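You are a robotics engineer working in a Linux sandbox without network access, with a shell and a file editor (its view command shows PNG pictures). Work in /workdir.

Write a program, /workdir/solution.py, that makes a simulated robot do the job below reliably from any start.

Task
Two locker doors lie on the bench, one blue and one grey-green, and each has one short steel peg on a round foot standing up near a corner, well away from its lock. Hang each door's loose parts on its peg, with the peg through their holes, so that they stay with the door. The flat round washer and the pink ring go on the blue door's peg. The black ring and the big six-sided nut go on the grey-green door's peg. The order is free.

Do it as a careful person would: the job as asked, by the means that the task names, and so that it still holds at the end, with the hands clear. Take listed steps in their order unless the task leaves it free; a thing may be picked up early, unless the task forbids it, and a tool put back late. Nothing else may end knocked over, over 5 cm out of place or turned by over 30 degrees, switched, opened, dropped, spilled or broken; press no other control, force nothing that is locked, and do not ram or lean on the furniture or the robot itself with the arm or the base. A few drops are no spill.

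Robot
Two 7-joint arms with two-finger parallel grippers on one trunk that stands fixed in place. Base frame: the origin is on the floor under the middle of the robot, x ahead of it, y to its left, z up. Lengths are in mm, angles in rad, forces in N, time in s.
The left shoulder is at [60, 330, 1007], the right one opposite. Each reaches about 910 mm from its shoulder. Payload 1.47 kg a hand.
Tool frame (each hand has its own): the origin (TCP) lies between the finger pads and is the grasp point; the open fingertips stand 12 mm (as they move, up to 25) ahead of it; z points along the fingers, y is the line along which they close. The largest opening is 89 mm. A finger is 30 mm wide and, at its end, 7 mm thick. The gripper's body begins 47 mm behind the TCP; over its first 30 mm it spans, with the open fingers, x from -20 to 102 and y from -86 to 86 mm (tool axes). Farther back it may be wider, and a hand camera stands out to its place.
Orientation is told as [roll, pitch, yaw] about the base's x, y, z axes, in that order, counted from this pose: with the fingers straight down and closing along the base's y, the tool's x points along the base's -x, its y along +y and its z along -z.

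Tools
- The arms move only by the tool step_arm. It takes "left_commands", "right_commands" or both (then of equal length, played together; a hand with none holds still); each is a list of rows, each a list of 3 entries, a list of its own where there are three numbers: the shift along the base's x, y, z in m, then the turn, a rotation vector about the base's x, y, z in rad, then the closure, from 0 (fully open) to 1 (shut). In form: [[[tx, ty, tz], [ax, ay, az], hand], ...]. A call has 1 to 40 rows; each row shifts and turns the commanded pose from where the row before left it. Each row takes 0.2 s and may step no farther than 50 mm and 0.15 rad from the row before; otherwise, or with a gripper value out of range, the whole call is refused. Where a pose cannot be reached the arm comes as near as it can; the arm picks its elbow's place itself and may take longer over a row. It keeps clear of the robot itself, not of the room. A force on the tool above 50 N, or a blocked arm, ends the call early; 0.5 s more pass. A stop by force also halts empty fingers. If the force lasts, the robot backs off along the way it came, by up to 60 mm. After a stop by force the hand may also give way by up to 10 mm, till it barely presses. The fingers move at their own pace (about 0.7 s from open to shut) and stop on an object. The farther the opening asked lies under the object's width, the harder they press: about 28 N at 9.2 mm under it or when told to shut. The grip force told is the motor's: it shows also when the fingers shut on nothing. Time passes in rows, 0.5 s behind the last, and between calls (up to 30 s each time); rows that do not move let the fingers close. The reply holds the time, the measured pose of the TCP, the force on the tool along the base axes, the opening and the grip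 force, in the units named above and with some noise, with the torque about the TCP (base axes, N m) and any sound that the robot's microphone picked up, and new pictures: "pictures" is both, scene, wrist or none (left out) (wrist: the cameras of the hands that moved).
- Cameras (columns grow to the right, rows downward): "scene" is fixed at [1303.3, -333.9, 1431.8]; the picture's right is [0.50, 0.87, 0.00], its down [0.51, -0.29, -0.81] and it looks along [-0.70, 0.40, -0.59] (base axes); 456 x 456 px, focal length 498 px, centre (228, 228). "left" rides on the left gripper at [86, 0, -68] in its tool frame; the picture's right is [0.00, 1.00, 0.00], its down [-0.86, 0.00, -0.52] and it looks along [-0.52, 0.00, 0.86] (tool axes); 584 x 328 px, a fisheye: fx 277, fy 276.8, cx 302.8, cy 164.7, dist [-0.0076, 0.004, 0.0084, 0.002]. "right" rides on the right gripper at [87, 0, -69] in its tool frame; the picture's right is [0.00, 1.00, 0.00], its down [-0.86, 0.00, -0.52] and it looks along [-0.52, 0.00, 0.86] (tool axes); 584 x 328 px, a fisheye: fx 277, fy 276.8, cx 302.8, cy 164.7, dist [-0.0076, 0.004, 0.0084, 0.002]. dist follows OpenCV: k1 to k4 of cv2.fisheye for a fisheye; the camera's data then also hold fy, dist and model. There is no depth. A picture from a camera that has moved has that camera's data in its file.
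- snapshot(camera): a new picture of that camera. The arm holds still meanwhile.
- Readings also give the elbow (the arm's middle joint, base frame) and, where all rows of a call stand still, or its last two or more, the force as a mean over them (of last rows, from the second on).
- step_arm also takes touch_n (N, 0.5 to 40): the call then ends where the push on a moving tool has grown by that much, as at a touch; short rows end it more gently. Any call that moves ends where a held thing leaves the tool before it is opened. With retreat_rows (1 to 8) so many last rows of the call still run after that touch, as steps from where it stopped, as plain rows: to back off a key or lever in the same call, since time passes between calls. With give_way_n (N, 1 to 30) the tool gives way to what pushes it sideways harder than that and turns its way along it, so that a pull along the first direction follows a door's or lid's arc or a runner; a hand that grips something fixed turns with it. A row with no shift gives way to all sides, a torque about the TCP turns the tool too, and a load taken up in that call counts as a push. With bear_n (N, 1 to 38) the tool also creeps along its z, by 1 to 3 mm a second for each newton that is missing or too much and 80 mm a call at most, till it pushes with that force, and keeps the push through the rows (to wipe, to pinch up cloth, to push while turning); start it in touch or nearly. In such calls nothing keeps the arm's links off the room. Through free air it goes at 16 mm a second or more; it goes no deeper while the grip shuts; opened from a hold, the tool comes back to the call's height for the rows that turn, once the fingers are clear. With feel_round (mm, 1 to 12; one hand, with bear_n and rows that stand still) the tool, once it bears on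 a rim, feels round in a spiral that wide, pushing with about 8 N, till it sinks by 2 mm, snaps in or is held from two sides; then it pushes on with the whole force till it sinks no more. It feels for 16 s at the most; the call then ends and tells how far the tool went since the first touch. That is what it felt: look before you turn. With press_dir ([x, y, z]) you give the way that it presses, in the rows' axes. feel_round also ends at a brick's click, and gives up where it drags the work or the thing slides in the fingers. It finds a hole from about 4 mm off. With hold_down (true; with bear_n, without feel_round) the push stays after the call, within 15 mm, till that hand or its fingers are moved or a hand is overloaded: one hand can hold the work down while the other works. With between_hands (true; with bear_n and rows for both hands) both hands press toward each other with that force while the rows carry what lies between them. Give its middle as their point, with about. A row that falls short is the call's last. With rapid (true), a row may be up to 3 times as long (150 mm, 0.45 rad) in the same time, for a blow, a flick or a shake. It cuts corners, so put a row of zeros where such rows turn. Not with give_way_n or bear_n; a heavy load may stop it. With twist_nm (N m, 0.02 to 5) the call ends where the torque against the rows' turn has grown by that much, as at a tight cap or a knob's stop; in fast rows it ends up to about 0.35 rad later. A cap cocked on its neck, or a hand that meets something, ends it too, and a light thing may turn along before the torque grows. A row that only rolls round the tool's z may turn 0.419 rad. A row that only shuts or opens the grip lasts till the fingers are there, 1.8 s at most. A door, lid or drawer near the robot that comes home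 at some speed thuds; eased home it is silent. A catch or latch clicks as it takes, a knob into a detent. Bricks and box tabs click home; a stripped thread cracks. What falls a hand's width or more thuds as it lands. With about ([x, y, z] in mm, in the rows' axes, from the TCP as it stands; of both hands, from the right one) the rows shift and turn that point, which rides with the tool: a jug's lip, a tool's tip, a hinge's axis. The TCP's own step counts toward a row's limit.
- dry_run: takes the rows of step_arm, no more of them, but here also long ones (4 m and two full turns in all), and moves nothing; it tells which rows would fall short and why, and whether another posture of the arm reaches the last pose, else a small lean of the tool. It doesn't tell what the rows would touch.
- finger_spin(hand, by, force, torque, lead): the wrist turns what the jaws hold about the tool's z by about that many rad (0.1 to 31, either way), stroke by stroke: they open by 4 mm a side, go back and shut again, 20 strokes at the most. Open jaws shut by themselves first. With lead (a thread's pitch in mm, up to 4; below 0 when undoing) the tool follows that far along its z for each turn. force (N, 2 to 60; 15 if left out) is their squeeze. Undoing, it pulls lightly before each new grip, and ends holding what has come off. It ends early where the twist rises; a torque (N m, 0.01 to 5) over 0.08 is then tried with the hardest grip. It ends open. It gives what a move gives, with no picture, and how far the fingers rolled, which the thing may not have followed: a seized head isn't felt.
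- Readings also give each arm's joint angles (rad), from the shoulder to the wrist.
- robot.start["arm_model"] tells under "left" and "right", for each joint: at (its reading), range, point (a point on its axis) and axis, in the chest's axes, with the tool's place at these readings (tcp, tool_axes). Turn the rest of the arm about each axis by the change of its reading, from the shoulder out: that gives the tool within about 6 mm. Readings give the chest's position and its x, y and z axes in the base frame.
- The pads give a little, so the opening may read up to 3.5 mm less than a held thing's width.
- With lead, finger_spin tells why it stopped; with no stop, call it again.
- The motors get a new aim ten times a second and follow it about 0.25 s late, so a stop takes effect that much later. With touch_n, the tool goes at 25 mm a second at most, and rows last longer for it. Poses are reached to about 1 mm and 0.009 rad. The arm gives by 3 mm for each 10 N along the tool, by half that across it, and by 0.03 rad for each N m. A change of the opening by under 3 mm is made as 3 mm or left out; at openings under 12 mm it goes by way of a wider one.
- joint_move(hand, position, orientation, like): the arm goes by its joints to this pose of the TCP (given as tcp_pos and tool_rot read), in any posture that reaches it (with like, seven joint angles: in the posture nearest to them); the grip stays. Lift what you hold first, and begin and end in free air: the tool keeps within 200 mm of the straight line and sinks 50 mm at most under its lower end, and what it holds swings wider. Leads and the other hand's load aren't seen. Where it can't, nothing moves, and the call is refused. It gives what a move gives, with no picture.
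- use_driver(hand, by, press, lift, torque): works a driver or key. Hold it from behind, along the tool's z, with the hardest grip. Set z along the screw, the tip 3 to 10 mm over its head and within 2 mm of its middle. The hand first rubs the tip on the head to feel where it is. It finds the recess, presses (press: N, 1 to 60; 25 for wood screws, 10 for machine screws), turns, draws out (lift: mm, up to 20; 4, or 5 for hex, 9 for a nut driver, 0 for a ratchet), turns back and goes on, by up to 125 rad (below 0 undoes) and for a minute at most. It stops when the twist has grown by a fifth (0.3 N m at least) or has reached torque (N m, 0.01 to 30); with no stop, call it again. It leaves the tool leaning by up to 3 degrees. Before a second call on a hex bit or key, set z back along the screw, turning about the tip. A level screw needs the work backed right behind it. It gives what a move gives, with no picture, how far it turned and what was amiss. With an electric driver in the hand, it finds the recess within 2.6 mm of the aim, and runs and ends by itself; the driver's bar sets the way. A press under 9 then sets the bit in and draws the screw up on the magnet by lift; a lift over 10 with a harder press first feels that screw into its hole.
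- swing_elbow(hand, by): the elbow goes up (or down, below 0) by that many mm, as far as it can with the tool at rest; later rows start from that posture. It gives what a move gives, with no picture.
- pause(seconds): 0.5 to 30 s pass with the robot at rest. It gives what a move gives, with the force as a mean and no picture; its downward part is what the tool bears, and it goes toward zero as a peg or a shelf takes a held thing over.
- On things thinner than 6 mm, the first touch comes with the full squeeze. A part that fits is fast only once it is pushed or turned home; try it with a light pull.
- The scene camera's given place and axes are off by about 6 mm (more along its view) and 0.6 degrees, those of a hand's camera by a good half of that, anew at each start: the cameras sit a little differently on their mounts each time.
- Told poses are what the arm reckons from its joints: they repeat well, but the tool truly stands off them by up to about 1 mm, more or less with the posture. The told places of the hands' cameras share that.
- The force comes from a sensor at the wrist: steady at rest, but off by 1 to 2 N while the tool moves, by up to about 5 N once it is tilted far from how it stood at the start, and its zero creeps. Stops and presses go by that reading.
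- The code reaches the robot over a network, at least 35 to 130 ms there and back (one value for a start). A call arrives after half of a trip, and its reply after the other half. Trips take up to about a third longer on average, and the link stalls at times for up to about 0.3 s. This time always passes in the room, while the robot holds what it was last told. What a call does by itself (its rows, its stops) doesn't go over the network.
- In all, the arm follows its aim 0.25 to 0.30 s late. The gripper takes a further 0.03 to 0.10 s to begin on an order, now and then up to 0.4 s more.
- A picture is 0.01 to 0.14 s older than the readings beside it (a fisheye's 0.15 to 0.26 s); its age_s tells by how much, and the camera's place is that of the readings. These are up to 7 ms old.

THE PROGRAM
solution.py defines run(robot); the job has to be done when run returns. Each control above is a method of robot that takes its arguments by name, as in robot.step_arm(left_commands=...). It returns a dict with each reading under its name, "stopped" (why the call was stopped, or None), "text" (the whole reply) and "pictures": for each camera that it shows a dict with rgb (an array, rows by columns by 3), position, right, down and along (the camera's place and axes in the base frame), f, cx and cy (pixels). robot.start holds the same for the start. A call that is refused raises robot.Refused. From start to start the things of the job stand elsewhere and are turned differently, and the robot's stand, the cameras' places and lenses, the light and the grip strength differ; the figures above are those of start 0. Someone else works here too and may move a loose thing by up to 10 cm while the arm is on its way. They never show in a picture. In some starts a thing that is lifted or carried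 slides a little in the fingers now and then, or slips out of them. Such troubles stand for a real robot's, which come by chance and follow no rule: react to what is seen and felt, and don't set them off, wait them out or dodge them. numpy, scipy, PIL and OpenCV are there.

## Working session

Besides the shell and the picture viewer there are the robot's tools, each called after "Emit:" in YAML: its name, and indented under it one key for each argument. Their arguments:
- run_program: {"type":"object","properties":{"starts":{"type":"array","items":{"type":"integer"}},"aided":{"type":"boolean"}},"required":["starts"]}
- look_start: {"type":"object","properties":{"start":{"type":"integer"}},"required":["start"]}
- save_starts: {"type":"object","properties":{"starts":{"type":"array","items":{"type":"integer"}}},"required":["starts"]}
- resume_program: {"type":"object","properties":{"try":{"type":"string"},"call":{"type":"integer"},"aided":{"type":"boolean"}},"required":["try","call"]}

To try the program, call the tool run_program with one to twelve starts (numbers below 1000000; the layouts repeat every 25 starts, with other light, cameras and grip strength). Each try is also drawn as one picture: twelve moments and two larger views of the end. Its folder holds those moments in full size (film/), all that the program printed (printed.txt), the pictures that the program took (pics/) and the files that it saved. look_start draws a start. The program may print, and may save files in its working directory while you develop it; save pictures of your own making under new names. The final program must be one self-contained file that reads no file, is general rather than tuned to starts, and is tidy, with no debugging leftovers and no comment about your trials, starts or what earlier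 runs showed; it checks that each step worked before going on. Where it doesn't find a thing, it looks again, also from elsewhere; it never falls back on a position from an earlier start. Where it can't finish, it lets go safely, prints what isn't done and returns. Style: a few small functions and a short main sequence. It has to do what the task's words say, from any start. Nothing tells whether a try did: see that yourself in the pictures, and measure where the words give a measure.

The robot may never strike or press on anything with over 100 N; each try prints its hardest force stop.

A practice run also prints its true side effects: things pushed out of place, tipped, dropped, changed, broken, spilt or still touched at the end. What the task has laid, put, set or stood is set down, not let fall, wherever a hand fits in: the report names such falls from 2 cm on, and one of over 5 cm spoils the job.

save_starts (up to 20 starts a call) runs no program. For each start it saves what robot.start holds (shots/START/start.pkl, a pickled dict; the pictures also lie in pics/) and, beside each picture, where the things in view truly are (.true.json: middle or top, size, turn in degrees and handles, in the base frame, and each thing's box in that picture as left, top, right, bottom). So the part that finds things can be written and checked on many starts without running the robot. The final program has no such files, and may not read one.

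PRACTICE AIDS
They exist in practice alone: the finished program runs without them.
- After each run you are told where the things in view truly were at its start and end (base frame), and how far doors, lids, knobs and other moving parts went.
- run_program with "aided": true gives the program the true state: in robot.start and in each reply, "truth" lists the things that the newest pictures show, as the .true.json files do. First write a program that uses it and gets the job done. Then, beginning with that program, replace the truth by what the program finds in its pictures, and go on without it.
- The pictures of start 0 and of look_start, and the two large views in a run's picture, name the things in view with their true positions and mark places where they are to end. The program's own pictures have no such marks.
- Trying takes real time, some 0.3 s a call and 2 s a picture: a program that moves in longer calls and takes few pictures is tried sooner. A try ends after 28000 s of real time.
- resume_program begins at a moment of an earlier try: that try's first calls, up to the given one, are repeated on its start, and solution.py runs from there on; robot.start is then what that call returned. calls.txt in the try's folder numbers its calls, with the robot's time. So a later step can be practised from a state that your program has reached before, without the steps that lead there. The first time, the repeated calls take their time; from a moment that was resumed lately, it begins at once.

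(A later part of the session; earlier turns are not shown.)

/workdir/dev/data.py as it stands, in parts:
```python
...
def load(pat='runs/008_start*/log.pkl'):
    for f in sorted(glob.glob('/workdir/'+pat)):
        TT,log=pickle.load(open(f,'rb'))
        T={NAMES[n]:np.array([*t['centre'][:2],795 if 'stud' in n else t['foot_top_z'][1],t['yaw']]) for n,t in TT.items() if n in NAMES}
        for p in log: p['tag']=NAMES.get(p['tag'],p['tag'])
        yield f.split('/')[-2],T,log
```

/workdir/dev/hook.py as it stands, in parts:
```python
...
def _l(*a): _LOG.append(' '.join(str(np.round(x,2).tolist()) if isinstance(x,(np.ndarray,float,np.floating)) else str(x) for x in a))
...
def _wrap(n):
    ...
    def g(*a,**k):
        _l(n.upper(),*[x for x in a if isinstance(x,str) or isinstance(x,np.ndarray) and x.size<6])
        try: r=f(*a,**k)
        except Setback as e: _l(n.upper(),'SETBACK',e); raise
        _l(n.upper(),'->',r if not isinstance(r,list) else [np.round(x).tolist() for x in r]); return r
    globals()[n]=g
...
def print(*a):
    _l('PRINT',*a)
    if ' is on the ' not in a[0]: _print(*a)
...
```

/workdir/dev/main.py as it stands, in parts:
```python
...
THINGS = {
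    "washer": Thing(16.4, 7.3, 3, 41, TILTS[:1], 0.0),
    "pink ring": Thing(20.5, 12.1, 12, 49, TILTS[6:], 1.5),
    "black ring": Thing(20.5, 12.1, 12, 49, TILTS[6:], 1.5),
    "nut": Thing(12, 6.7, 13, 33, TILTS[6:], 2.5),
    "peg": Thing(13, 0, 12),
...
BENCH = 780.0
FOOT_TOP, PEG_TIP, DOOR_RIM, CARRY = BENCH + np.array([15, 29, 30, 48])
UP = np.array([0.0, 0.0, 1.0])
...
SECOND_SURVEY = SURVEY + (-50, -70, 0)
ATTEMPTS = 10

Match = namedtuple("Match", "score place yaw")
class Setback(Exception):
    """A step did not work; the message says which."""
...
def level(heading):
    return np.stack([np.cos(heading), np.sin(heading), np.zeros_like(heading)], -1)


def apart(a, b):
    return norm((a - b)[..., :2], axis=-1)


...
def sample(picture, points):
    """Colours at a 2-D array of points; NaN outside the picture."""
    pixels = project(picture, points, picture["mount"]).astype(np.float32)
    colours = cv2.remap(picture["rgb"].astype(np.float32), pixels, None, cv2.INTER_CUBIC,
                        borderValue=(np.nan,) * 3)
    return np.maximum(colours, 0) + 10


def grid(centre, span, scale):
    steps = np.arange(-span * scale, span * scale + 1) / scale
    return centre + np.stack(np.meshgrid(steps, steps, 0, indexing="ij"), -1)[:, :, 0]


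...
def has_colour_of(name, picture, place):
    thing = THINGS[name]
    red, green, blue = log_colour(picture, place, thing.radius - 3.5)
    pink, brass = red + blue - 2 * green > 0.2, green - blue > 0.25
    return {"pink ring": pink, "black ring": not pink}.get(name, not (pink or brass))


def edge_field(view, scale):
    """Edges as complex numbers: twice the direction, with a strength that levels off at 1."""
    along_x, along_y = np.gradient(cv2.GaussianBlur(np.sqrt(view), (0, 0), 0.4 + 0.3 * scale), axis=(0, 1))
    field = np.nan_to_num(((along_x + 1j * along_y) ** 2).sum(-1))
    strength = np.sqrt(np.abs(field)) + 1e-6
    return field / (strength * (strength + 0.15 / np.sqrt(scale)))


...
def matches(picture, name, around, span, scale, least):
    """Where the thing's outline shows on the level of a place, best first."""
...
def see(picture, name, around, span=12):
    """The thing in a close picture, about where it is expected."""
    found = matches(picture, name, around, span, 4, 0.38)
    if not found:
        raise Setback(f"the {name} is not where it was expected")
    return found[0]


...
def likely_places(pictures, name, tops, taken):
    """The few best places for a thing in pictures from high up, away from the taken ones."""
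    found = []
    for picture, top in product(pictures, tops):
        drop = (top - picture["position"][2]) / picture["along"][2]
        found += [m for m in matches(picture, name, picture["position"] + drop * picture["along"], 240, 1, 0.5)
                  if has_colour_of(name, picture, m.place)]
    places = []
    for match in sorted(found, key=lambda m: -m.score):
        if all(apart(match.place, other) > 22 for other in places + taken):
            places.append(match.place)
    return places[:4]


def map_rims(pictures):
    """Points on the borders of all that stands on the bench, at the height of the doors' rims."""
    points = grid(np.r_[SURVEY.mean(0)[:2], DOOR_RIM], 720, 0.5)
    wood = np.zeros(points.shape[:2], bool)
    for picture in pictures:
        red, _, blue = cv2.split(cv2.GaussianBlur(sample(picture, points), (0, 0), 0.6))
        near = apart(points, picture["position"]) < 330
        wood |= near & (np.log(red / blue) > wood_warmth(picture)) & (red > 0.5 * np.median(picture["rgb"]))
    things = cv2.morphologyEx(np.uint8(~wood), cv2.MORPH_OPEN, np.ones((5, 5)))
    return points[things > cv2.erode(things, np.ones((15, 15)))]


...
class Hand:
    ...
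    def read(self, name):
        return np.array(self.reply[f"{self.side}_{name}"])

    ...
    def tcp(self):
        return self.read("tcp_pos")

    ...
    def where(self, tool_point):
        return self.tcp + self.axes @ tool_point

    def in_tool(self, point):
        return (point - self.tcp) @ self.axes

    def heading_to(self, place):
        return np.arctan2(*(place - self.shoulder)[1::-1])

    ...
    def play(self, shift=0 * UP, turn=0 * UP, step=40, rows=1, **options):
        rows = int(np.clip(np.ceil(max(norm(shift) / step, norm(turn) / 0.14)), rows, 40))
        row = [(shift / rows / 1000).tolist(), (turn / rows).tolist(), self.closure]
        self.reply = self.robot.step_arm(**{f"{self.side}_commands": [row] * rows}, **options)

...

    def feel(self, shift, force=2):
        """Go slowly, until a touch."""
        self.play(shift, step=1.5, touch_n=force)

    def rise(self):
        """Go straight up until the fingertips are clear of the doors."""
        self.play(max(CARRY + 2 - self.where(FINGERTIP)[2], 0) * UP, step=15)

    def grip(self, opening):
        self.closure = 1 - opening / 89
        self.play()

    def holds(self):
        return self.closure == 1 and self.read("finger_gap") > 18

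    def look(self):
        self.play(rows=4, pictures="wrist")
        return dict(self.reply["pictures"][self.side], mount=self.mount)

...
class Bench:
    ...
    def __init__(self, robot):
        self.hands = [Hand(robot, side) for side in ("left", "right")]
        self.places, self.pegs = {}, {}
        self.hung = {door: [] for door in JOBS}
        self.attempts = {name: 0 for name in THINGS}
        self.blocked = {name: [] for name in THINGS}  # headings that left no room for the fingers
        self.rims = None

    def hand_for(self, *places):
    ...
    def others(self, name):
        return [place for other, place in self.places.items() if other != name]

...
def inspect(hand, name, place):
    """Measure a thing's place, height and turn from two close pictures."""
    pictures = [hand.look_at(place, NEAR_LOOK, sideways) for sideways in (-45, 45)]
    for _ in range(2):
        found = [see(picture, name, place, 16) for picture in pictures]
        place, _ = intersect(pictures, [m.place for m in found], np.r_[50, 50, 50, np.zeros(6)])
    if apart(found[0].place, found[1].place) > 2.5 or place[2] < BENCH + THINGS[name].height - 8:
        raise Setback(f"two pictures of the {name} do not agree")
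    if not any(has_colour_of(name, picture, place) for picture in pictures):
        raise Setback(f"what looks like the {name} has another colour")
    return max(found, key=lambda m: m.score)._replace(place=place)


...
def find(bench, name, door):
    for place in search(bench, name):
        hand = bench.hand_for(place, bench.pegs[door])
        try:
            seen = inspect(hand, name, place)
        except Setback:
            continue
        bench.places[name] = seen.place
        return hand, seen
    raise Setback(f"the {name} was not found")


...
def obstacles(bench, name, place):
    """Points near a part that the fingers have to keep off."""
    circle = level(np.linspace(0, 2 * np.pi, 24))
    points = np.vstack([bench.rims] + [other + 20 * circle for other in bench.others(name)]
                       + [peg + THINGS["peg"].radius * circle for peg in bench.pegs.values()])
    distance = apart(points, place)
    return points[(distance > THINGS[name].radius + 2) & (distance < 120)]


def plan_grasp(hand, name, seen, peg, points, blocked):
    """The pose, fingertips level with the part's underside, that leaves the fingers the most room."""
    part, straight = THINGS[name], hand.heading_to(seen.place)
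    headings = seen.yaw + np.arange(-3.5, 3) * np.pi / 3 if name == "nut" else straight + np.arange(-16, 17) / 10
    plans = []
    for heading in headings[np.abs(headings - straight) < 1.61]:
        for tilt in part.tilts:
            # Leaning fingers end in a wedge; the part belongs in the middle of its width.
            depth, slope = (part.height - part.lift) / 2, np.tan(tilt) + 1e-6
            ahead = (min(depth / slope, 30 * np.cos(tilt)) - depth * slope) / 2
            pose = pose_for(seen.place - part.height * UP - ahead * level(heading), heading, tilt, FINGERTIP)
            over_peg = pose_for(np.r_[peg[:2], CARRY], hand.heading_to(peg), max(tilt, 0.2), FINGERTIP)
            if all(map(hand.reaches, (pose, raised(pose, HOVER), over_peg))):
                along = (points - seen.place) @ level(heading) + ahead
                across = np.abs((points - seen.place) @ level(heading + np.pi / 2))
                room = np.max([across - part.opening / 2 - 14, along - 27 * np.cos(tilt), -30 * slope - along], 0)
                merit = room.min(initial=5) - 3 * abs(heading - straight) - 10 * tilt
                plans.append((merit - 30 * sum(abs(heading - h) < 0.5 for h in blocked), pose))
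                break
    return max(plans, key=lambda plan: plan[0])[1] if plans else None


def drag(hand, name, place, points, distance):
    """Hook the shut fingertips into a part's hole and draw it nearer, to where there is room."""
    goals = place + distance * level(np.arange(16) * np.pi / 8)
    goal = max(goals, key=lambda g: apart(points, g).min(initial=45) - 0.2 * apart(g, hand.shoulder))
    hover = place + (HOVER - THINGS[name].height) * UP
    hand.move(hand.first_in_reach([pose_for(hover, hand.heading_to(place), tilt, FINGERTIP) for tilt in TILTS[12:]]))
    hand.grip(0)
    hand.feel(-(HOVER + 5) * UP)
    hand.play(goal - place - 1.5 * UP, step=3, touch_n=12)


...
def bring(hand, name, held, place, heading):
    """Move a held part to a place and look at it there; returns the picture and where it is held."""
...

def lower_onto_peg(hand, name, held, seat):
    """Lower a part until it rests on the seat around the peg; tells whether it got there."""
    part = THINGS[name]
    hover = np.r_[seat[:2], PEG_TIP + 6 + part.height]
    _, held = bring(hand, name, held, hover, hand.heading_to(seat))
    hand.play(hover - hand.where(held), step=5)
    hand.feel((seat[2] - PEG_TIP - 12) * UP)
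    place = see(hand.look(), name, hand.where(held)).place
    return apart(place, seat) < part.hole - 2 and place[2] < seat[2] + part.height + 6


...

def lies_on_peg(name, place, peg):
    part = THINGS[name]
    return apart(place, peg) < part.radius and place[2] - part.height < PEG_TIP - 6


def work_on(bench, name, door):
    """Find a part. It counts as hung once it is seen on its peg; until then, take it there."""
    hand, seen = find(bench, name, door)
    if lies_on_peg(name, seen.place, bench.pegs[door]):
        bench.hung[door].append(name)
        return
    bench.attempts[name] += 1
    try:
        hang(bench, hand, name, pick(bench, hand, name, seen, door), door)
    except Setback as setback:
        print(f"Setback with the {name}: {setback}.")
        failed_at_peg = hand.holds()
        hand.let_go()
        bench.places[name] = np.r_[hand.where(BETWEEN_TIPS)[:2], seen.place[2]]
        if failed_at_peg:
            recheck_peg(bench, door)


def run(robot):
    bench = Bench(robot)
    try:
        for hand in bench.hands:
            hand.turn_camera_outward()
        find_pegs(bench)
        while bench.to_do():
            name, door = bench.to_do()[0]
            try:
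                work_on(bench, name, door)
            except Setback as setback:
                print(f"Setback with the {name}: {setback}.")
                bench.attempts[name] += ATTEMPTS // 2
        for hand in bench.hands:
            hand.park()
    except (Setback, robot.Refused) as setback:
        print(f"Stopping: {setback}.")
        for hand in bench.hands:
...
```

View /tmp/a.png

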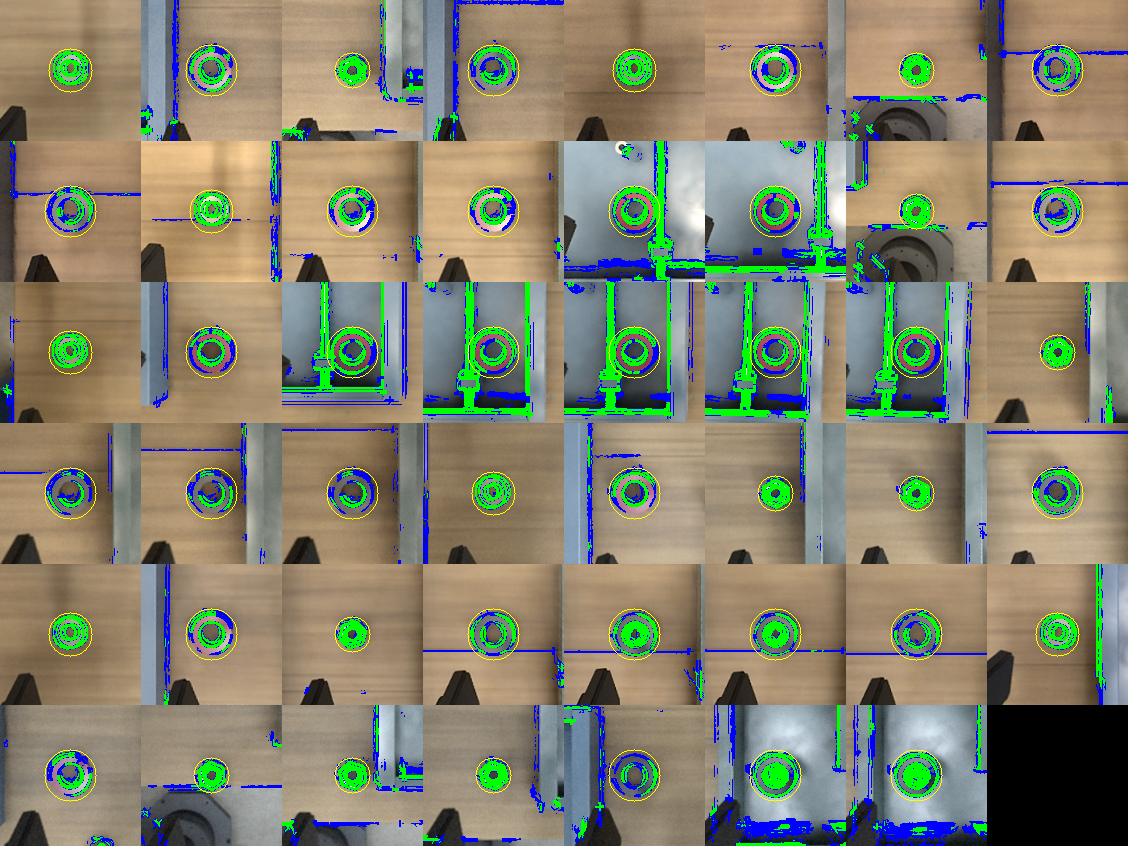

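```bash
cd /workdir && grep -n -A7 '^PLAN_GRASP nut' runs/015_start40/log.txt | sed -E 's/ q \[[^]]*\]//; s/STOP stopped in (row [0-9]+).*(asked|one)/STOP \1/; s/, / /g' | cut -c1-190 | grep -v 'gap 8[89]' | head -8;  grep -n -A7 '^PLAN_GRASP black' runs/015_start39/log.txt | sed -E 's/ q \[[^]]*\]//; s/STOP stopped in (row [0-9]+).*(asked|one)/STOP \1/; s/, / /g' | cut -c1-190 | grep -v 'gap 8[89]' | sed -n 9,16p; grep -n -A7 '^PLAN_GRASP pink' runs/015_start37/log.txt | sed -E 's/ q \[[^]]*\]//; s/STOP stopped in (row [0-9]+).*(asked|one)/STOP \1/; s/, / /g' | cut -c1-190 | grep -v 'gap 8[89]' | sed -n 17,24p
```

```text
223:PLAN_GRASP nut [557.84 -324.49 795.69]
224-PLAN_GRASP -> [595.01 -229.2 809.2 0.04 0.3]
226-   258.7 r tcp [595.7 -229.7 863.7] rot [0.0 0.3 -3.1] gap 33.1 F [0.3 -0.8 -0.1]   
227-   264.4 r tcp [595.7 -229.5 827.4] rot [0.0 0.3 -3.1] gap 33.1 F [0.5 -0.6 0.3] STOP row 25; the commanded pose now   nut(597,-230,780 y62 t0)
228-   265.8 r tcp [595.8 -229.5 827.4] rot [0.0 0.3 -3.1] gap 33.1 F [0.4 -0.8 0.3]  PIC45 nut(597,-230,780 y62 t0)
229-    see 45 nut 0.83 [595.86 -229.41 793.5] d [0.0 -0.25 0.0] ERR [-1.1 0.6 0.5] tilt 0
230-   267.2 r tcp [595.6 -229.4 858.5] rot [0.0 0.31 -3.1] gap 33.1 F [0.4 -0.9 -0.1]   
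--
476:PLAN_GRASP black ring [669.37 -343.07 795.23]
477-PLAN_GRASP -> [831.26 -243.37 807.67 0.21 0.3]
479-   537.5 r tcp [831.0 -243.5 862.0] rot [0.0 0.29 -2.92] gap 48.8 F [-0.9 -0.8 0.7]   
480-   543.4 r tcp [831.0 -243.3 824.3] rot [0.01 0.29 -2.92] gap 48.8 F [-1.5 -1.1 1.7] STOP row 26; the commanded pose now   bla(833,-244,780 y14 t0)
481-   544.8 r tcp [831.2 -243.2 824.4] rot [0.0 0.29 -2.92] gap 48.8 F [-1.3 -0.9 1.0]  PIC84 bla(833,-244,780 y14 t0)
482-    see 84 black ring 0.73 [832.09 -242.94 790.97] d [0.0 0.25 0.0] ERR [-0.9 1.1 -1.0] tilt 0
483-   546.0 r tcp [830.6 -242.4 857.6] rot [0.0 0.29 -2.92] gap 48.8 F [-1.2 -1.0 0.4]   
--
257:PLAN_GRASP pink ring [618.72 138.93 794.8]
258-PLAN_GRASP -> [600.76 7.43 811.19 -0.54 0.3]
260-   284.7 l tcp [600.6 7.4 866.4] rot [0.0 0.3 2.61] gap 48.8 F [-0.1 -0.3 -0.2]   
261-   291.4 l tcp [600.7 7.4 820.7] rot [0.0 0.3 2.61] gap 48.8 F [-0.4 -0.1 0.2] STOP row 30; the commanded pose now l  pin(603,8,783 y-27 t0)
262-   292.7 l tcp [600.7 7.4 820.8] rot [0.0 0.3 2.61] gap 48.8 F [0.0 0.1 0.0]  PIC53 pin(603,8,783 y-27 t0)
263-    see 53 pink ring 0.85 [601.24 6.99 794.49] d [-0.25 0.0 0.0] ERR [-1.8 -1.0 -0.5] tilt 0
264-   293.9 l tcp [600.7 7.5 858.5] rot [0.0 0.3 2.61] gap 48.8 F [0.0 -0.3 -0.5]   
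--
```

```bash
cd /workdir && cat > dev/t13.py <<'EOF'
import sys,pickle,glob; sys.path.insert(0,'dev')
import main as M, numpy as np
R=[]
for f in sorted(glob.glob('runs/01[0-9]*/log.pkl')):
    P=pickle.load(open(f,'rb')); pegs={}
    for p in P:
        for n,t in p.get('truth',{}).items():
            if n.endswith('peg'): pegs[n]=np.array(t['centre'][:2])
        if 'gap' not in p or not 31<p['gap']<50 or not p.get('fits') or len(pegs)<2: continue
        name=p['fits'][0][0]
        if name=='peg' or abs(p['gap']-M.THINGS[name].opening)>1.2 or p['tcp'][2]>845: continue
        A=p['axes']; tip=p['tcp']+A@[0,0,25.4-.0027*(p['gap']-19)**2]; low=tip[2]-15*abs(A[2,0])
        pts=[]
        for g in pegs.values():
            xs=np.arange(-90,371.); ys=np.arange(-235,66.)
            pts+=[np.c_[xs,xs*0-235]+g,np.c_[xs,xs*0+65]+g,np.c_[ys*0-90,ys]+g,np.c_[ys*0+370,ys]+g]
        pts=np.vstack(pts); L=(np.c_[pts,np.full(len(pts),810)]-tip)@A
        m=(np.abs(L[:,0])<15)&(L[:,2]<0)
        if not m.any(): continue
        L=L[m]; th=np.abs(L[:,1])-p['gap']/2; i=th.argmin()
        if th[i]<30: R.append((th[i],f[5:-8],p['n'],name,round(low-780,1),np.round(L[i]).tolist(),round(np.arccos(-A[2,2]),2)))
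for r in sorted(R): print(round(r[0],1),*r[1:])
EOF
python3 dev/t13.py
```

```text
5.3 014_start28 73 nut 23.1 [8.0, 22.0, -0.0] 0.3
9.8 015_start39 84 black ring 18.0 [-15.0, 34.0, -12.0] 0.29
10.1 013_start13 14 black ring 0.3 [-15.0, 34.0, -32.0] 0.35
11.1 010_start3 53 black ring 15.8 [4.0, -35.0, -0.0] 0.85
13.5 015_start40 45 nut 19.2 [-15.0, 30.0, -11.0] 0.3
15.2 014_start28 84 black ring -0.3 [15.0, -40.0, -7.0] 1.15
15.4 015_start39 68 nut -0.5 [15.0, 32.0, -23.0] 0.3
15.6 014_start26 38 pink ring 0.7 [14.0, -40.0, -20.0] 0.4
16.2 012_start6 12 nut 0.7 [14.0, 33.0, -22.0] 0.3
16.4 013_start6 8 nut 1.0 [14.0, 33.0, -21.0] 0.3
16.8 011_start6 8 nut 0.9 [14.0, 33.0, -22.0] 0.3
16.9 015_start39 76 black ring -0.3 [-15.0, 41.0, -33.0] 0.4
17.1 013_start13 8 nut 0.3 [-15.0, -33.0, -31.0] 0.3
17.1 015_start35 45 nut -0.1 [15.0, 34.0, -22.0] 0.3
17.3 014_start29 34 pink ring -0.1 [-7.0, 42.0, -29.0] 0.3
18.0 014_start32 34 pink ring 0.1 [14.0, -42.0, -22.0] 0.3
19.9 015_start39 87 black ring -0.4 [15.0, 44.0, -23.0] 0.3
20.1 014_start28 26 washer 0.1 [14.0, 41.0, -30.0] 0.01
20.4 015_start41 37 pink ring 0.5 [15.0, -45.0, -21.0] 0.31
21.2 015_start40 37 pink ring 0.7 [15.0, -46.0, -21.0] 0.3
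21.9 015_start36 37 pink ring -0.3 [-14.0, 46.0, -32.0] 0.35
22.2 010_start3 26 washer -0.5 [14.0, 43.0, -30.0] 0.0
22.6 015_start35 53 black ring 0.2 [15.0, -47.0, -22.0] 0.3
23.3 015_start39 40 pink ring 0.5 [-14.0, -48.0, -30.0] 0.3
24.2 010_start0 70 nut 1.2 [15.0, -41.0, -21.0] 0.3
25.8 014_start28 76 nut -0.0 [-15.0, 42.0, -31.0] 0.3
27.3 015_start39 48 pink ring 22.8 [8.0, 52.0, -0.0] 0.3
28.0 015_start39 57 pink ring 19.2 [-14.0, 52.0, -11.0] 0.3
29.8 015_start35 37 pink ring -0.1 [15.0, -54.0, -23.0] 0.3
```

```bash
cd /workdir && cat > dev/t14.py <<'EOF'
import sys,pickle,glob; sys.path.insert(0,'dev')
import main as M, numpy as np, time
from collections import defaultdict
R=defaultdict(list)
D=np.arange(-9,6.1,1.5)
for f in sorted(glob.glob('runs/01[45]*/log.pkl')):
    P=pickle.load(open(f,'rb'))
    for p in P:
        if not 18<p['gap']<45 or not p.get('fits'): continue
        name,around,m=p['fits'][0]
        if name=='peg' or name not in p['truth'] or abs(p['gap']-M.THINGS[name].opening)<.7: continue
        t=p['truth'][name]; T=np.array([*t['centre'][:2],t['foot_top_z'][1]])
        if t['tilt']>4 or M.apart(T,around)>15: continue
        S=[(M.matches(p,name,around+d*M.UP,12,4,.2) or [None])[0] for d in D]
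        sc=np.array([s.score if s else 0 for s in S]); b=S[sc.argmax()]
        R[name].append((f[5:-8],p['n'],around[2]-T[2],b.place[2]-T[2],sc[6],sc.max(),*(S[6].place-T)[:2],*(b.place-T)[:2]))
for n,L in R.items():
    A=np.array([l[2:] for l in L]); print(n,len(L),'prior dz mean/std',A[:,0].mean().round(1),A[:,0].std().round(1),'fit',A[:,1].mean().round(1),A[:,1].std().round(1),'range',A[:,1].min().round(1),A[:,1].max().round(1),'xy std prior',A[:,4:6].std(0).round(2),'fit',A[:,6:8].std(0).round(2),'min score',A[:,2].min().round(2),A[:,3].min().round(2))
    for l in L:
        if abs(l[2])>3.5 or abs(l[3])>3.2: print('   ',l[0],l[1],np.round(l[2:],1).tolist())
EOF
python3 dev/t14.py
```

```text
washer 32 prior dz mean/std -0.5 0.7 fit -1.7 1.5 range -4.6 1.1 xy std prior [1.08 0.94] fit [2.15 1.28] min score 0.51 0.52
    014_start28 27 [-1.2, -4.2, 0.7, 0.7, 0.4, -1.1, -1.9, -0.1]
    014_start28 28 [-1.4, -4.4, 0.7, 0.7, 1.1, -1.6, -1.9, -0.1]
    015_start35 30 [0.5, -4.0, 0.7, 0.7, 1.6, 0.0, -2.4, 2.3]
    015_start37 32 [0.0, -4.5, 0.5, 0.6, -0.3, -1.6, -5.1, -0.4]
    015_start40 30 [-0.1, -4.6, 0.6, 0.7, -0.1, -1.1, -4.6, 0.9]
pink ring 30 prior dz mean/std -0.6 2.2 fit -1.6 0.8 range -3.4 0.5 xy std prior [0.99 1.19] fit [1.   1.19] min score 0.45 0.63
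    014_start28 35 [-3.4, -3.4, 0.7, 0.7, -0.7, -2.1, -0.7, -2.1]
    015_start39 61 [4.8, -2.7, 0.5, 0.7, 2.2, -1.0, -1.5, 1.5]
    015_start39 62 [4.7, -1.3, 0.5, 0.7, 1.6, 0.3, -1.2, 1.1]
    015_start39 63 [5.2, -0.8, 0.5, 0.7, 1.4, -0.1, -1.1, 2.2]
nut 30 prior dz mean/std -0.3 0.6 fit -3.2 1.5 range -7.4 0.2 xy std prior [0.95 1.11] fit [1.2  1.04] min score 0.48 0.49
    014_start26 56 [0.2, -4.3, 0.7, 0.7, 2.4, -0.4, 0.2, 0.1]
    014_start28 78 [-0.9, -3.9, 0.5, 0.5, -0.8, -1.1, -2.1, -1.1]
    014_start28 79 [-0.5, -3.5, 0.6, 0.6, -0.2, -1.2, -1.7, -1.2]
    014_start29 43 [-1.3, -4.3, 0.6, 0.7, 0.4, 0.1, -1.1, 0.3]
    014_start32 43 [-1.1, -4.1, 0.6, 0.6, -0.1, -1.6, -1.9, -1.6]
    015_start35 46 [-0.4, -4.9, 0.6, 0.7, -0.5, 0.7, -1.8, 0.7]
    015_start36 46 [-1.4, -7.4, 0.6, 0.6, -0.6, -0.3, -3.1, -0.3]
    015_start37 65 [-0.6, -5.1, 0.6, 0.6, -0.5, -0.5, -3.0, -0.5]
    015_start37 67 [-0.2, -4.7, 0.6, 0.7, -0.3, -0.7, -2.8, -0.7]
    015_start39 69 [-0.9, -5.4, 0.7, 0.7, -0.9, 0.6, -2.7, 0.9]
    015_start39 70 [-1.2, -4.2, 0.7, 0.7, -0.5, 1.9, -2.2, 1.7]
    015_start39 71 [-0.6, -3.6, 0.8, 0.8, -0.8, 1.5, -2.3, 1.2]
    015_start40 49 [0.2, -4.3, 0.7, 0.7, -0.9, 0.2, -3.1, -0.3]
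    015_start40 51 [0.9, -3.6, 0.7, 0.8, -0.2, 1.1, -2.7, 0.9]
black ring 54 prior dz mean/std 0.4 2.4 fit -2.3 1.6 range -4.8 1.9 xy std prior [1.29 1.04] fit [1.03 1.04] min score 0.4 0.51
    014_start29 51 [-2.6, -4.1, 0.6, 0.6, -0.1, -0.5, -0.9, -0.3]
    014_start32 53 [-4.6, -0.1, 0.6, 0.6, -1.7, -1.3, 0.5, -1.5]
    014_start32 54 [-4.8, -0.3, 0.5, 0.6, -2.0, -1.8, 0.7, -1.8]
    015_start36 54 [1.2, -4.8, 0.5, 0.6, 1.3, -0.3, -1.2, -0.5]
    015_start36 55 [0.7, -3.8, 0.6, 0.6, 1.1, -0.2, -0.9, 0.1]
    015_start36 56 [0.3, -4.2, 0.5, 0.6, 0.6, 0.4, -1.4, 0.4]
    015_start36 57 [4.6, -4.4, 0.4, 0.6, 2.3, -1.0, -0.7, -0.2]
    015_start36 58 [4.8, -4.2, 0.5, 0.6, 2.9, -1.0, -0.6, -0.7]
    015_start36 59 [4.8, -2.7, 0.4, 0.6, 2.0, -1.7, -0.5, -1.2]
    015_start36 60 [4.9, -4.1, 0.5, 0.6, 2.7, -0.5, -0.8, -0.3]
    015_start36 61 [4.9, -4.1, 0.5, 0.6, 2.5, -0.1, -0.8, -0.4]
    015_start36 62 [5.2, -3.8, 0.5, 0.6, 2.4, -0.2, -1.1, 0.0]
    015_start36 63 [4.9, 1.9, 0.6, 0.6, 2.8, -0.2, 2.1, -0.5]
    015_start36 64 [5.5, -3.5, 0.5, 0.6, 3.2, -0.3, -0.3, -0.0]
    015_start36 65 [6.1, -1.4, 0.4, 0.6, 3.2, -0.4, 0.2, -0.2]
    015_start36 71 [-0.3, -3.3, 0.6, 0.6, 0.1, -0.4, -0.9, -0.4]
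    015_start41 131 [0.5, -4.0, 0.6, 0.6, -1.0, -2.2, -2.0, -1.5]
    015_start41 135 [0.7, -3.8, 0.6, 0.6, -0.6, -2.3, -1.6, -1.5]
    015_start41 136 [1.0, -3.5, 0.6, 0.7, -0.9, -1.8, -1.4, -1.3]
    015_start41 144 [-0.3, -4.8, 0.6, 0.7, -0.4, -0.8, -1.6, -1.0]
    015_start41 145 [-0.1, -4.6, 0.6, 0.7, -0.3, -0.8, -1.8, -1.1]
    015_start41 146 [-0.1, -4.6, 0.6, 0.7, -0.2, -0.6, -1.7, -1.1]
    015_start41 155 [0.9, -3.6, 0.6, 0.6, 0.1, -0.8, -1.2, -1.1]
```

```bash
cd /workdir && python3 - <<'EOF'
s=open('dev/main.py').read()
def rep(a,b):
    global s
    assert s.count(a)==1,(s.count(a),a)
    s=s.replace(a,b)
rep('''def map_rims(pictures):''','''def sharp_edges(pictures, place):
    """Points around a place where both pictures show an edge too sharp for grain or shadow."""
    points = grid(place, 70, 1)
    first, second = (np.uint8(np.abs(edge_field(sample(picture, points), 1)) > 0.87) for picture in pictures)
    return points[first & cv2.dilate(second, np.ones((7, 7))) > 0]


def map_rims(pictures):''')
rep('''    """Measure a thing's place, height and turn from two close pictures."""''','''    """Measure a thing's place, height and turn from two close pictures, and the edges around it."""''')
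rep('''    return max(found, key=lambda m: m.score)._replace(place=place)
''','''    return max(found, key=lambda m: m.score)._replace(place=place), sharp_edges(pictures, place)
''')
rep('''            seen = inspect(hand, name, place)
''','''            seen, bench.edges = inspect(hand, name, place)
''')
rep('''        self.rims = None
''','''        self.rims = self.edges = None
''')
rep('''    points = np.vstack([bench.rims] + [other + 20 * circle for other in bench.others(name)]
                       + [peg + THINGS["peg"].radius * circle for peg in bench.pegs.values()])
    distance = apart(points, place)
    return points[(distance > THINGS[name].radius + 2) & (distance < 120)]
''','''    points = np.vstack([bench.rims, bench.edges] + [other + 20 * circle for other in bench.others(name)])
    distance = apart(points, place)
    return points[(distance > THINGS[name].radius + 5) & (distance < 120)]
''')
rep("across - part.opening / 2 - 14","across - part.opening / 2 - 16")
rep("step=3, touch_n=12)","step=3, touch_n=7)")
i=s.index('def lower_onto_peg('); j=s.index('def work_on(')
s=s[:i]+'''def lies_on_peg(name, place, peg):
    part = THINGS[name]
    return apart(place, peg) < part.radius and place[2] - part.height < PEG_TIP - 6


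def lower_onto_peg(hand, name, held, seat, force):
    """Lower a part until it rests on the seat around the peg; tells whether it got there."""
    hover = np.r_[seat[:2], CARRY + THINGS[name].height]
    _, held = bring(hand, name, held, hover, hand.heading_to(seat))
    hand.play(hover - 8 * UP - hand.where(held), step=5)
    hand.feel((seat[2] - CARRY) * UP, force)
    return lies_on_peg(name, see(hand.look(), name, hand.where(held)).place, seat)


def work_around_nut(hand, name, held, nut, attempt):
    """Work a ring down around the nut; tells whether it got there.

    The ring's hole has six flats that just fit the nut's. One of them is dipped beside the nut and
    pushes it against the peg, which lines the two up; then the ring is levelled and pressed home.
    The fingers' gap tells how far those flats are turned from the pads, but not which way.
    """
    part, sixth = THINGS[name], np.pi / 3
    skew = sixth / 2 - np.arccos(min(hand.read("finger_gap") / (2 * part.radius), 1))
    to_flat = np.pi / 2 + (-1) ** attempt * (skew + (0, 0.2, -0.2)[attempt // 2])
    flat = nut.yaw + sixth * np.round((hand.heading_to(nut.place) + to_flat - nut.yaw) / sixth)
    push, dip = level(flat), 0.25 * np.cross(level(flat), UP)
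    _, held = bring(hand, name, held, np.r_[nut.place[:2], CARRY + part.height], flat - to_flat)
    edge = hand.in_tool(hand.where(held) - part.height * UP - part.hole * push)
    beside_nut = nut.place - (part.hole + 7) * push
    hand.play(beside_nut + 14 * UP - hand.where(edge), dip, rows=3, about=(hand.axes @ edge).tolist())
    hand.feel(beside_nut - 10 * UP - hand.where(edge))
    hand.feel(15 * push + 1.5 * UP, 4, step=1)
    hand.play(1.5 * push, -dip, rows=8, about=(hand.axes @ edge).tolist())
    levelled = hand.tcp[2]
    hand.feel(-6 * UP, 10, step=1)
    if hand.tcp[2] > levelled - 1.5:
        return False
    hand.play(-3.5 * push)
    hand.feel(-14 * UP, 15)
    return True


def hang(bench, hand, name, held, door):
    """Carry a part to its peg, seat it there and let go."""
    peg, hung, height, force = bench.pegs[door], bench.hung[door], THINGS[name].height, 2
    short_of_peg = np.r_[peg[:2], CARRY + height] - 58 * level(hand.heading_to(peg))
    for attempt in range(6):
        picture, held = bring(hand, name, held, short_of_peg, hand.heading_to(peg))
        if "nut" in hung and not matches(picture, "nut", np.r_[peg[:2], NUT_TOP], 20, 4, CLOSE_MATCH):
            hung.remove("nut")  # it sticks in the ring, so the two are pressed onto the peg together
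            force = 15
        seat = np.r_[peg[:2], FOOT_TOP + sum(THINGS[other].height for other in hung)]
        base = see(picture, hung[-1] if hung else "peg", seat, 20)
        peg[:2] = base.place[:2]
        if (work_around_nut(hand, name, held, base, attempt) if "nut" in hung
                else lower_onto_peg(hand, name, held, base.place, force)):
            bench.places[name] = hand.where(held)
            hand.grip(THINGS[name].opening)
            hand.rise()
            return
        if "nut" in hung:  # resting on the nut shows how high the ring is held
            held = hand.in_tool(np.r_[hand.where(held)[:2], NUT_TOP + height])
        hand.rise()
    raise Setback(f"the {name} did not go onto the peg")


'''+s[j:]
rep('''FOOT_TOP, PEG_TIP, DOOR_RIM, CARRY = BENCH + np.array([15, 29, 30, 48])''','''FOOT_TOP, NUT_TOP, PEG_TIP, DOOR_RIM, CARRY = BENCH + np.array([15, 28, 29, 30, 48])''')
rep('''ATTEMPTS = 10
''','''CLOSE_MATCH, FAR_MATCH = 0.38, 0.5  # the least scores that count as a thing
ATTEMPTS = 10
''')
rep("span, 4, 0.38)","span, 4, CLOSE_MATCH)")
rep('''        found += [m for m in matches(picture, name, picture["position"] + drop * picture["along"], 240, 1, 0.5)
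''','''        middle = picture["position"] + drop * picture["along"]
        found += [m for m in matches(picture, name, middle, 240, 1, FAR_MATCH)
''')
rep('''    def feel(self, shift, force=2):
        """Go slowly, until a touch."""
        self.play(shift, step=1.5, touch_n=force)
''','''    def feel(self, shift, force=2, step=1.5):
        """Go slowly, until a touch."""
        self.play(shift, step=step, touch_n=force)
''')
rep("hand.play(goal - place - 1.5 * UP, step=3, touch_n=7)","hand.feel(goal - place - 1.5 * UP, 7, step=3)")
open('dev/main.py','w').write(s)
h=open('dev/hook.py').read()
h=h.replace("_l(n.upper(),'->',r if not isinstance(r,list) else [np.round(x).tolist() for x in r]); return r","_l(n.upper(),'->',r[0].place if n=='inspect' else r if not isinstance(r,list) else [np.round(x).tolist() for x in r]); return r")
open('dev/hook.py','w').write(h)
EOF
cat > dev/t15.py <<'EOF'
import sys,pickle,glob; sys.path.insert(0,'dev')
import main as M, numpy as np
for f in sorted(glob.glob('runs/01[45]*/log.pkl')):
    P=pickle.load(open(f,'rb')); o=[]
    for p in P[-2:]:
        name,around,m=p['fits'][-1]; r=M.matches(p,'nut',np.r_[around[:2],808],16,4,.1)
        o.append((round(float(r[0].score),2),np.round(r[0].place-around)[:2].tolist(),bool(M.has_colour_of('nut',p,r[0].place))) if r else None)
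    b=[round(float((M.matches(p,'nut',np.r_[p['fits'][1][1][:2],808],20,4,-1))[0].score),2) for p in P if len(p.get('fits',[]))==2 and p['gap']<45 and p['fits'][1][0]=='peg']
    c=[round(float(p['fits'][1][2]['score']),2) if p['fits'][1][2] else None for p in P if len(p.get('fits',[]))==2 and p['gap']<45 and p['fits'][1][0]=='nut']
    print(f[5:-8],o,'nut score on bare peg',b,'on nut',c)
EOF
python3 dev/t15.py
```

```text
014_start26 [(0.79, [0.0, -0.0], True), (0.86, [0.0, 0.0], True)] nut score on bare peg [0.44, 0.24] on nut [0.65]
014_start28 [(0.82, [-0.0, 0.0], True), (0.85, [-0.0, 0.0], True)] nut score on bare peg [0.3, 0.32] on nut [0.73, 0.6, 0.64]
014_start29 [(0.82, [0.0, -0.0], True), (0.87, [0.0, 0.0], True)] nut score on bare peg [0.34, 0.26] on nut [0.76]
014_start32 [(0.82, [-0.0, -0.0], True), (0.88, [0.0, -0.0], True)] nut score on bare peg [0.38, 0.28] on nut [0.7, 0.69]
015_start35 [(0.82, [0.0, 0.0], True), (0.88, [-0.0, 0.0], True)] nut score on bare peg [0.41, 0.28] on nut [0.7]
015_start36 [(0.79, [-0.0, 0.0], True), (0.86, [-0.0, -0.0], True)] nut score on bare peg [0.4, 0.27] on nut [0.61, 0.62, 0.63, 0.64, 0.69, 0.65, 0.66]
015_start37 [(0.83, [0.0, 0.0], True), (0.83, [0.0, 0.0], True)] nut score on bare peg [0.31, 0.23] on nut [0.6]
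015_start39 [(0.79, [0.0, -0.0], True), (0.84, [0.0, 0.0], True)] nut score on bare peg [0.24, 0.27] on nut [0.75, 0.64]
015_start40 [(0.85, [0.0, 0.0], True), (0.88, [-0.0, -0.0], True)] nut score on bare peg [0.29, 0.3] on nut [0.77]
015_start41 [(0.35, [-3.0, -0.0], True), (0.36, [1.0, -2.0], True)] nut score on bare peg [0.3, 0.24, 0.3, 0.34, 0.41, 0.31, 0.33, 0.32] on nut [0.85, None]
```

```bash
cd /workdir && cat > dev/t16.py <<'EOF'
import sys,pickle,glob; sys.path.insert(0,'dev')
import main as M, numpy as np
from collections import defaultdict
S=defaultdict(list); B=defaultdict(list)
for f in sorted(glob.glob('runs/01[345]*/log.pkl')):
    P=pickle.load(open(f,'rb'))
    for p in P:
        F=p.get('fits',[])
        if p['gap']>80 and F and F[-1][2]:
            S[F[-1][0]].append(round(float(F[-1][2]['score']),2))
            if F[-1][0]=='peg' and '015' in f:
                for n in ('nut','washer','black ring'):
                    B[n].append(round(max(float(M.matches(p,n,F[-1][2]['place']+d*M.UP,16,4,-1)[0].score) for d in (0,12)),2))
for n,v in S.items(): print(n,len(v),sorted(v)[:8])
for n,v in B.items(): print('bare peg as',n,sorted(v)[-8:])
EOF
python3 dev/t16.py
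```

```text
nut 52 [0.59, 0.59, 0.59, 0.64, 0.68, 0.71, 0.71, 0.72]
black ring 60 [0.7, 0.71, 0.73, 0.73, 0.74, 0.74, 0.75, 0.76]
washer 46 [0.47, 0.65, 0.67, 0.7, 0.7, 0.7, 0.72, 0.73]
pink ring 58 [0.71, 0.75, 0.77, 0.77, 0.77, 0.77, 0.77, 0.78]
```

```bash
cd /workdir && python3 - <<'EOF'
s=open('dev/main.py').read()
def rep(a,b):
    global s
    assert s.count(a)==1,(s.count(a),a)
    s=s.replace(a,b)
rep('''CLOSE_MATCH, FAR_MATCH = 0.38, 0.5  # the least scores that count as a thing
''','''FAIR_MATCH, GOOD_MATCH = 0.38, 0.5  # scores that do to follow a thing, and to know it
''')
rep("span, 4, CLOSE_MATCH)","span, 4, FAIR_MATCH)")
rep("240, 1, FAR_MATCH)","240, 1, GOOD_MATCH)")
rep("20, 4, CLOSE_MATCH)","20, 4, GOOD_MATCH)")
rep('''    if not any(has_colour_of(name, picture, place) for picture in pictures):
        raise Setback(f"what looks like the {name} has another colour")
    return max(found, key=lambda m: m.score)._replace(place=place), sharp_edges(pictures, place)
''','''    best = max(found, key=lambda m: m.score)
    if best.score < GOOD_MATCH or not any(has_colour_of(name, picture, place) for picture in pictures):
        raise Setback(f"that is not the {name}")
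    return best._replace(place=place), sharp_edges(pictures, place)
''')
open('dev/main.py','w').write(s)
EOF
cat > dev/drop.py <<'EOF'

# ======== practice only: open the fingers once per part on the way to the peg ========
_dropped=set(); _hang=hang
def hang(bench,hand,name,held,door):
    if name not in _dropped and hand.holds():
        _dropped.add(name); peg=bench.pegs[door]
        rng=np.random.default_rng(int(abs(hand.tcp[0]*1000+hand.tcp[1]*37)))
        goal=np.r_[peg[:2],CARRY+THINGS[name].height]-rng.uniform(20,58)*level(hand.heading_to(peg))
        f=rng.uniform(.3,1)
        hand.play(f*(goal-hand.where(held)),step=20)
        _l('DROP',name,f,hand.where(held)-peg)
        hand.grip(THINGS[name].opening); hand.grip(0)
        _l('DROPPED',_T.get(name))
    return _hang(bench,hand,name,held,door)
EOF
cat dev/main.py dev/hook.py dev/drop.py > solution.py && python3 -m py_compile solution.py
```

```text
(no output)
```

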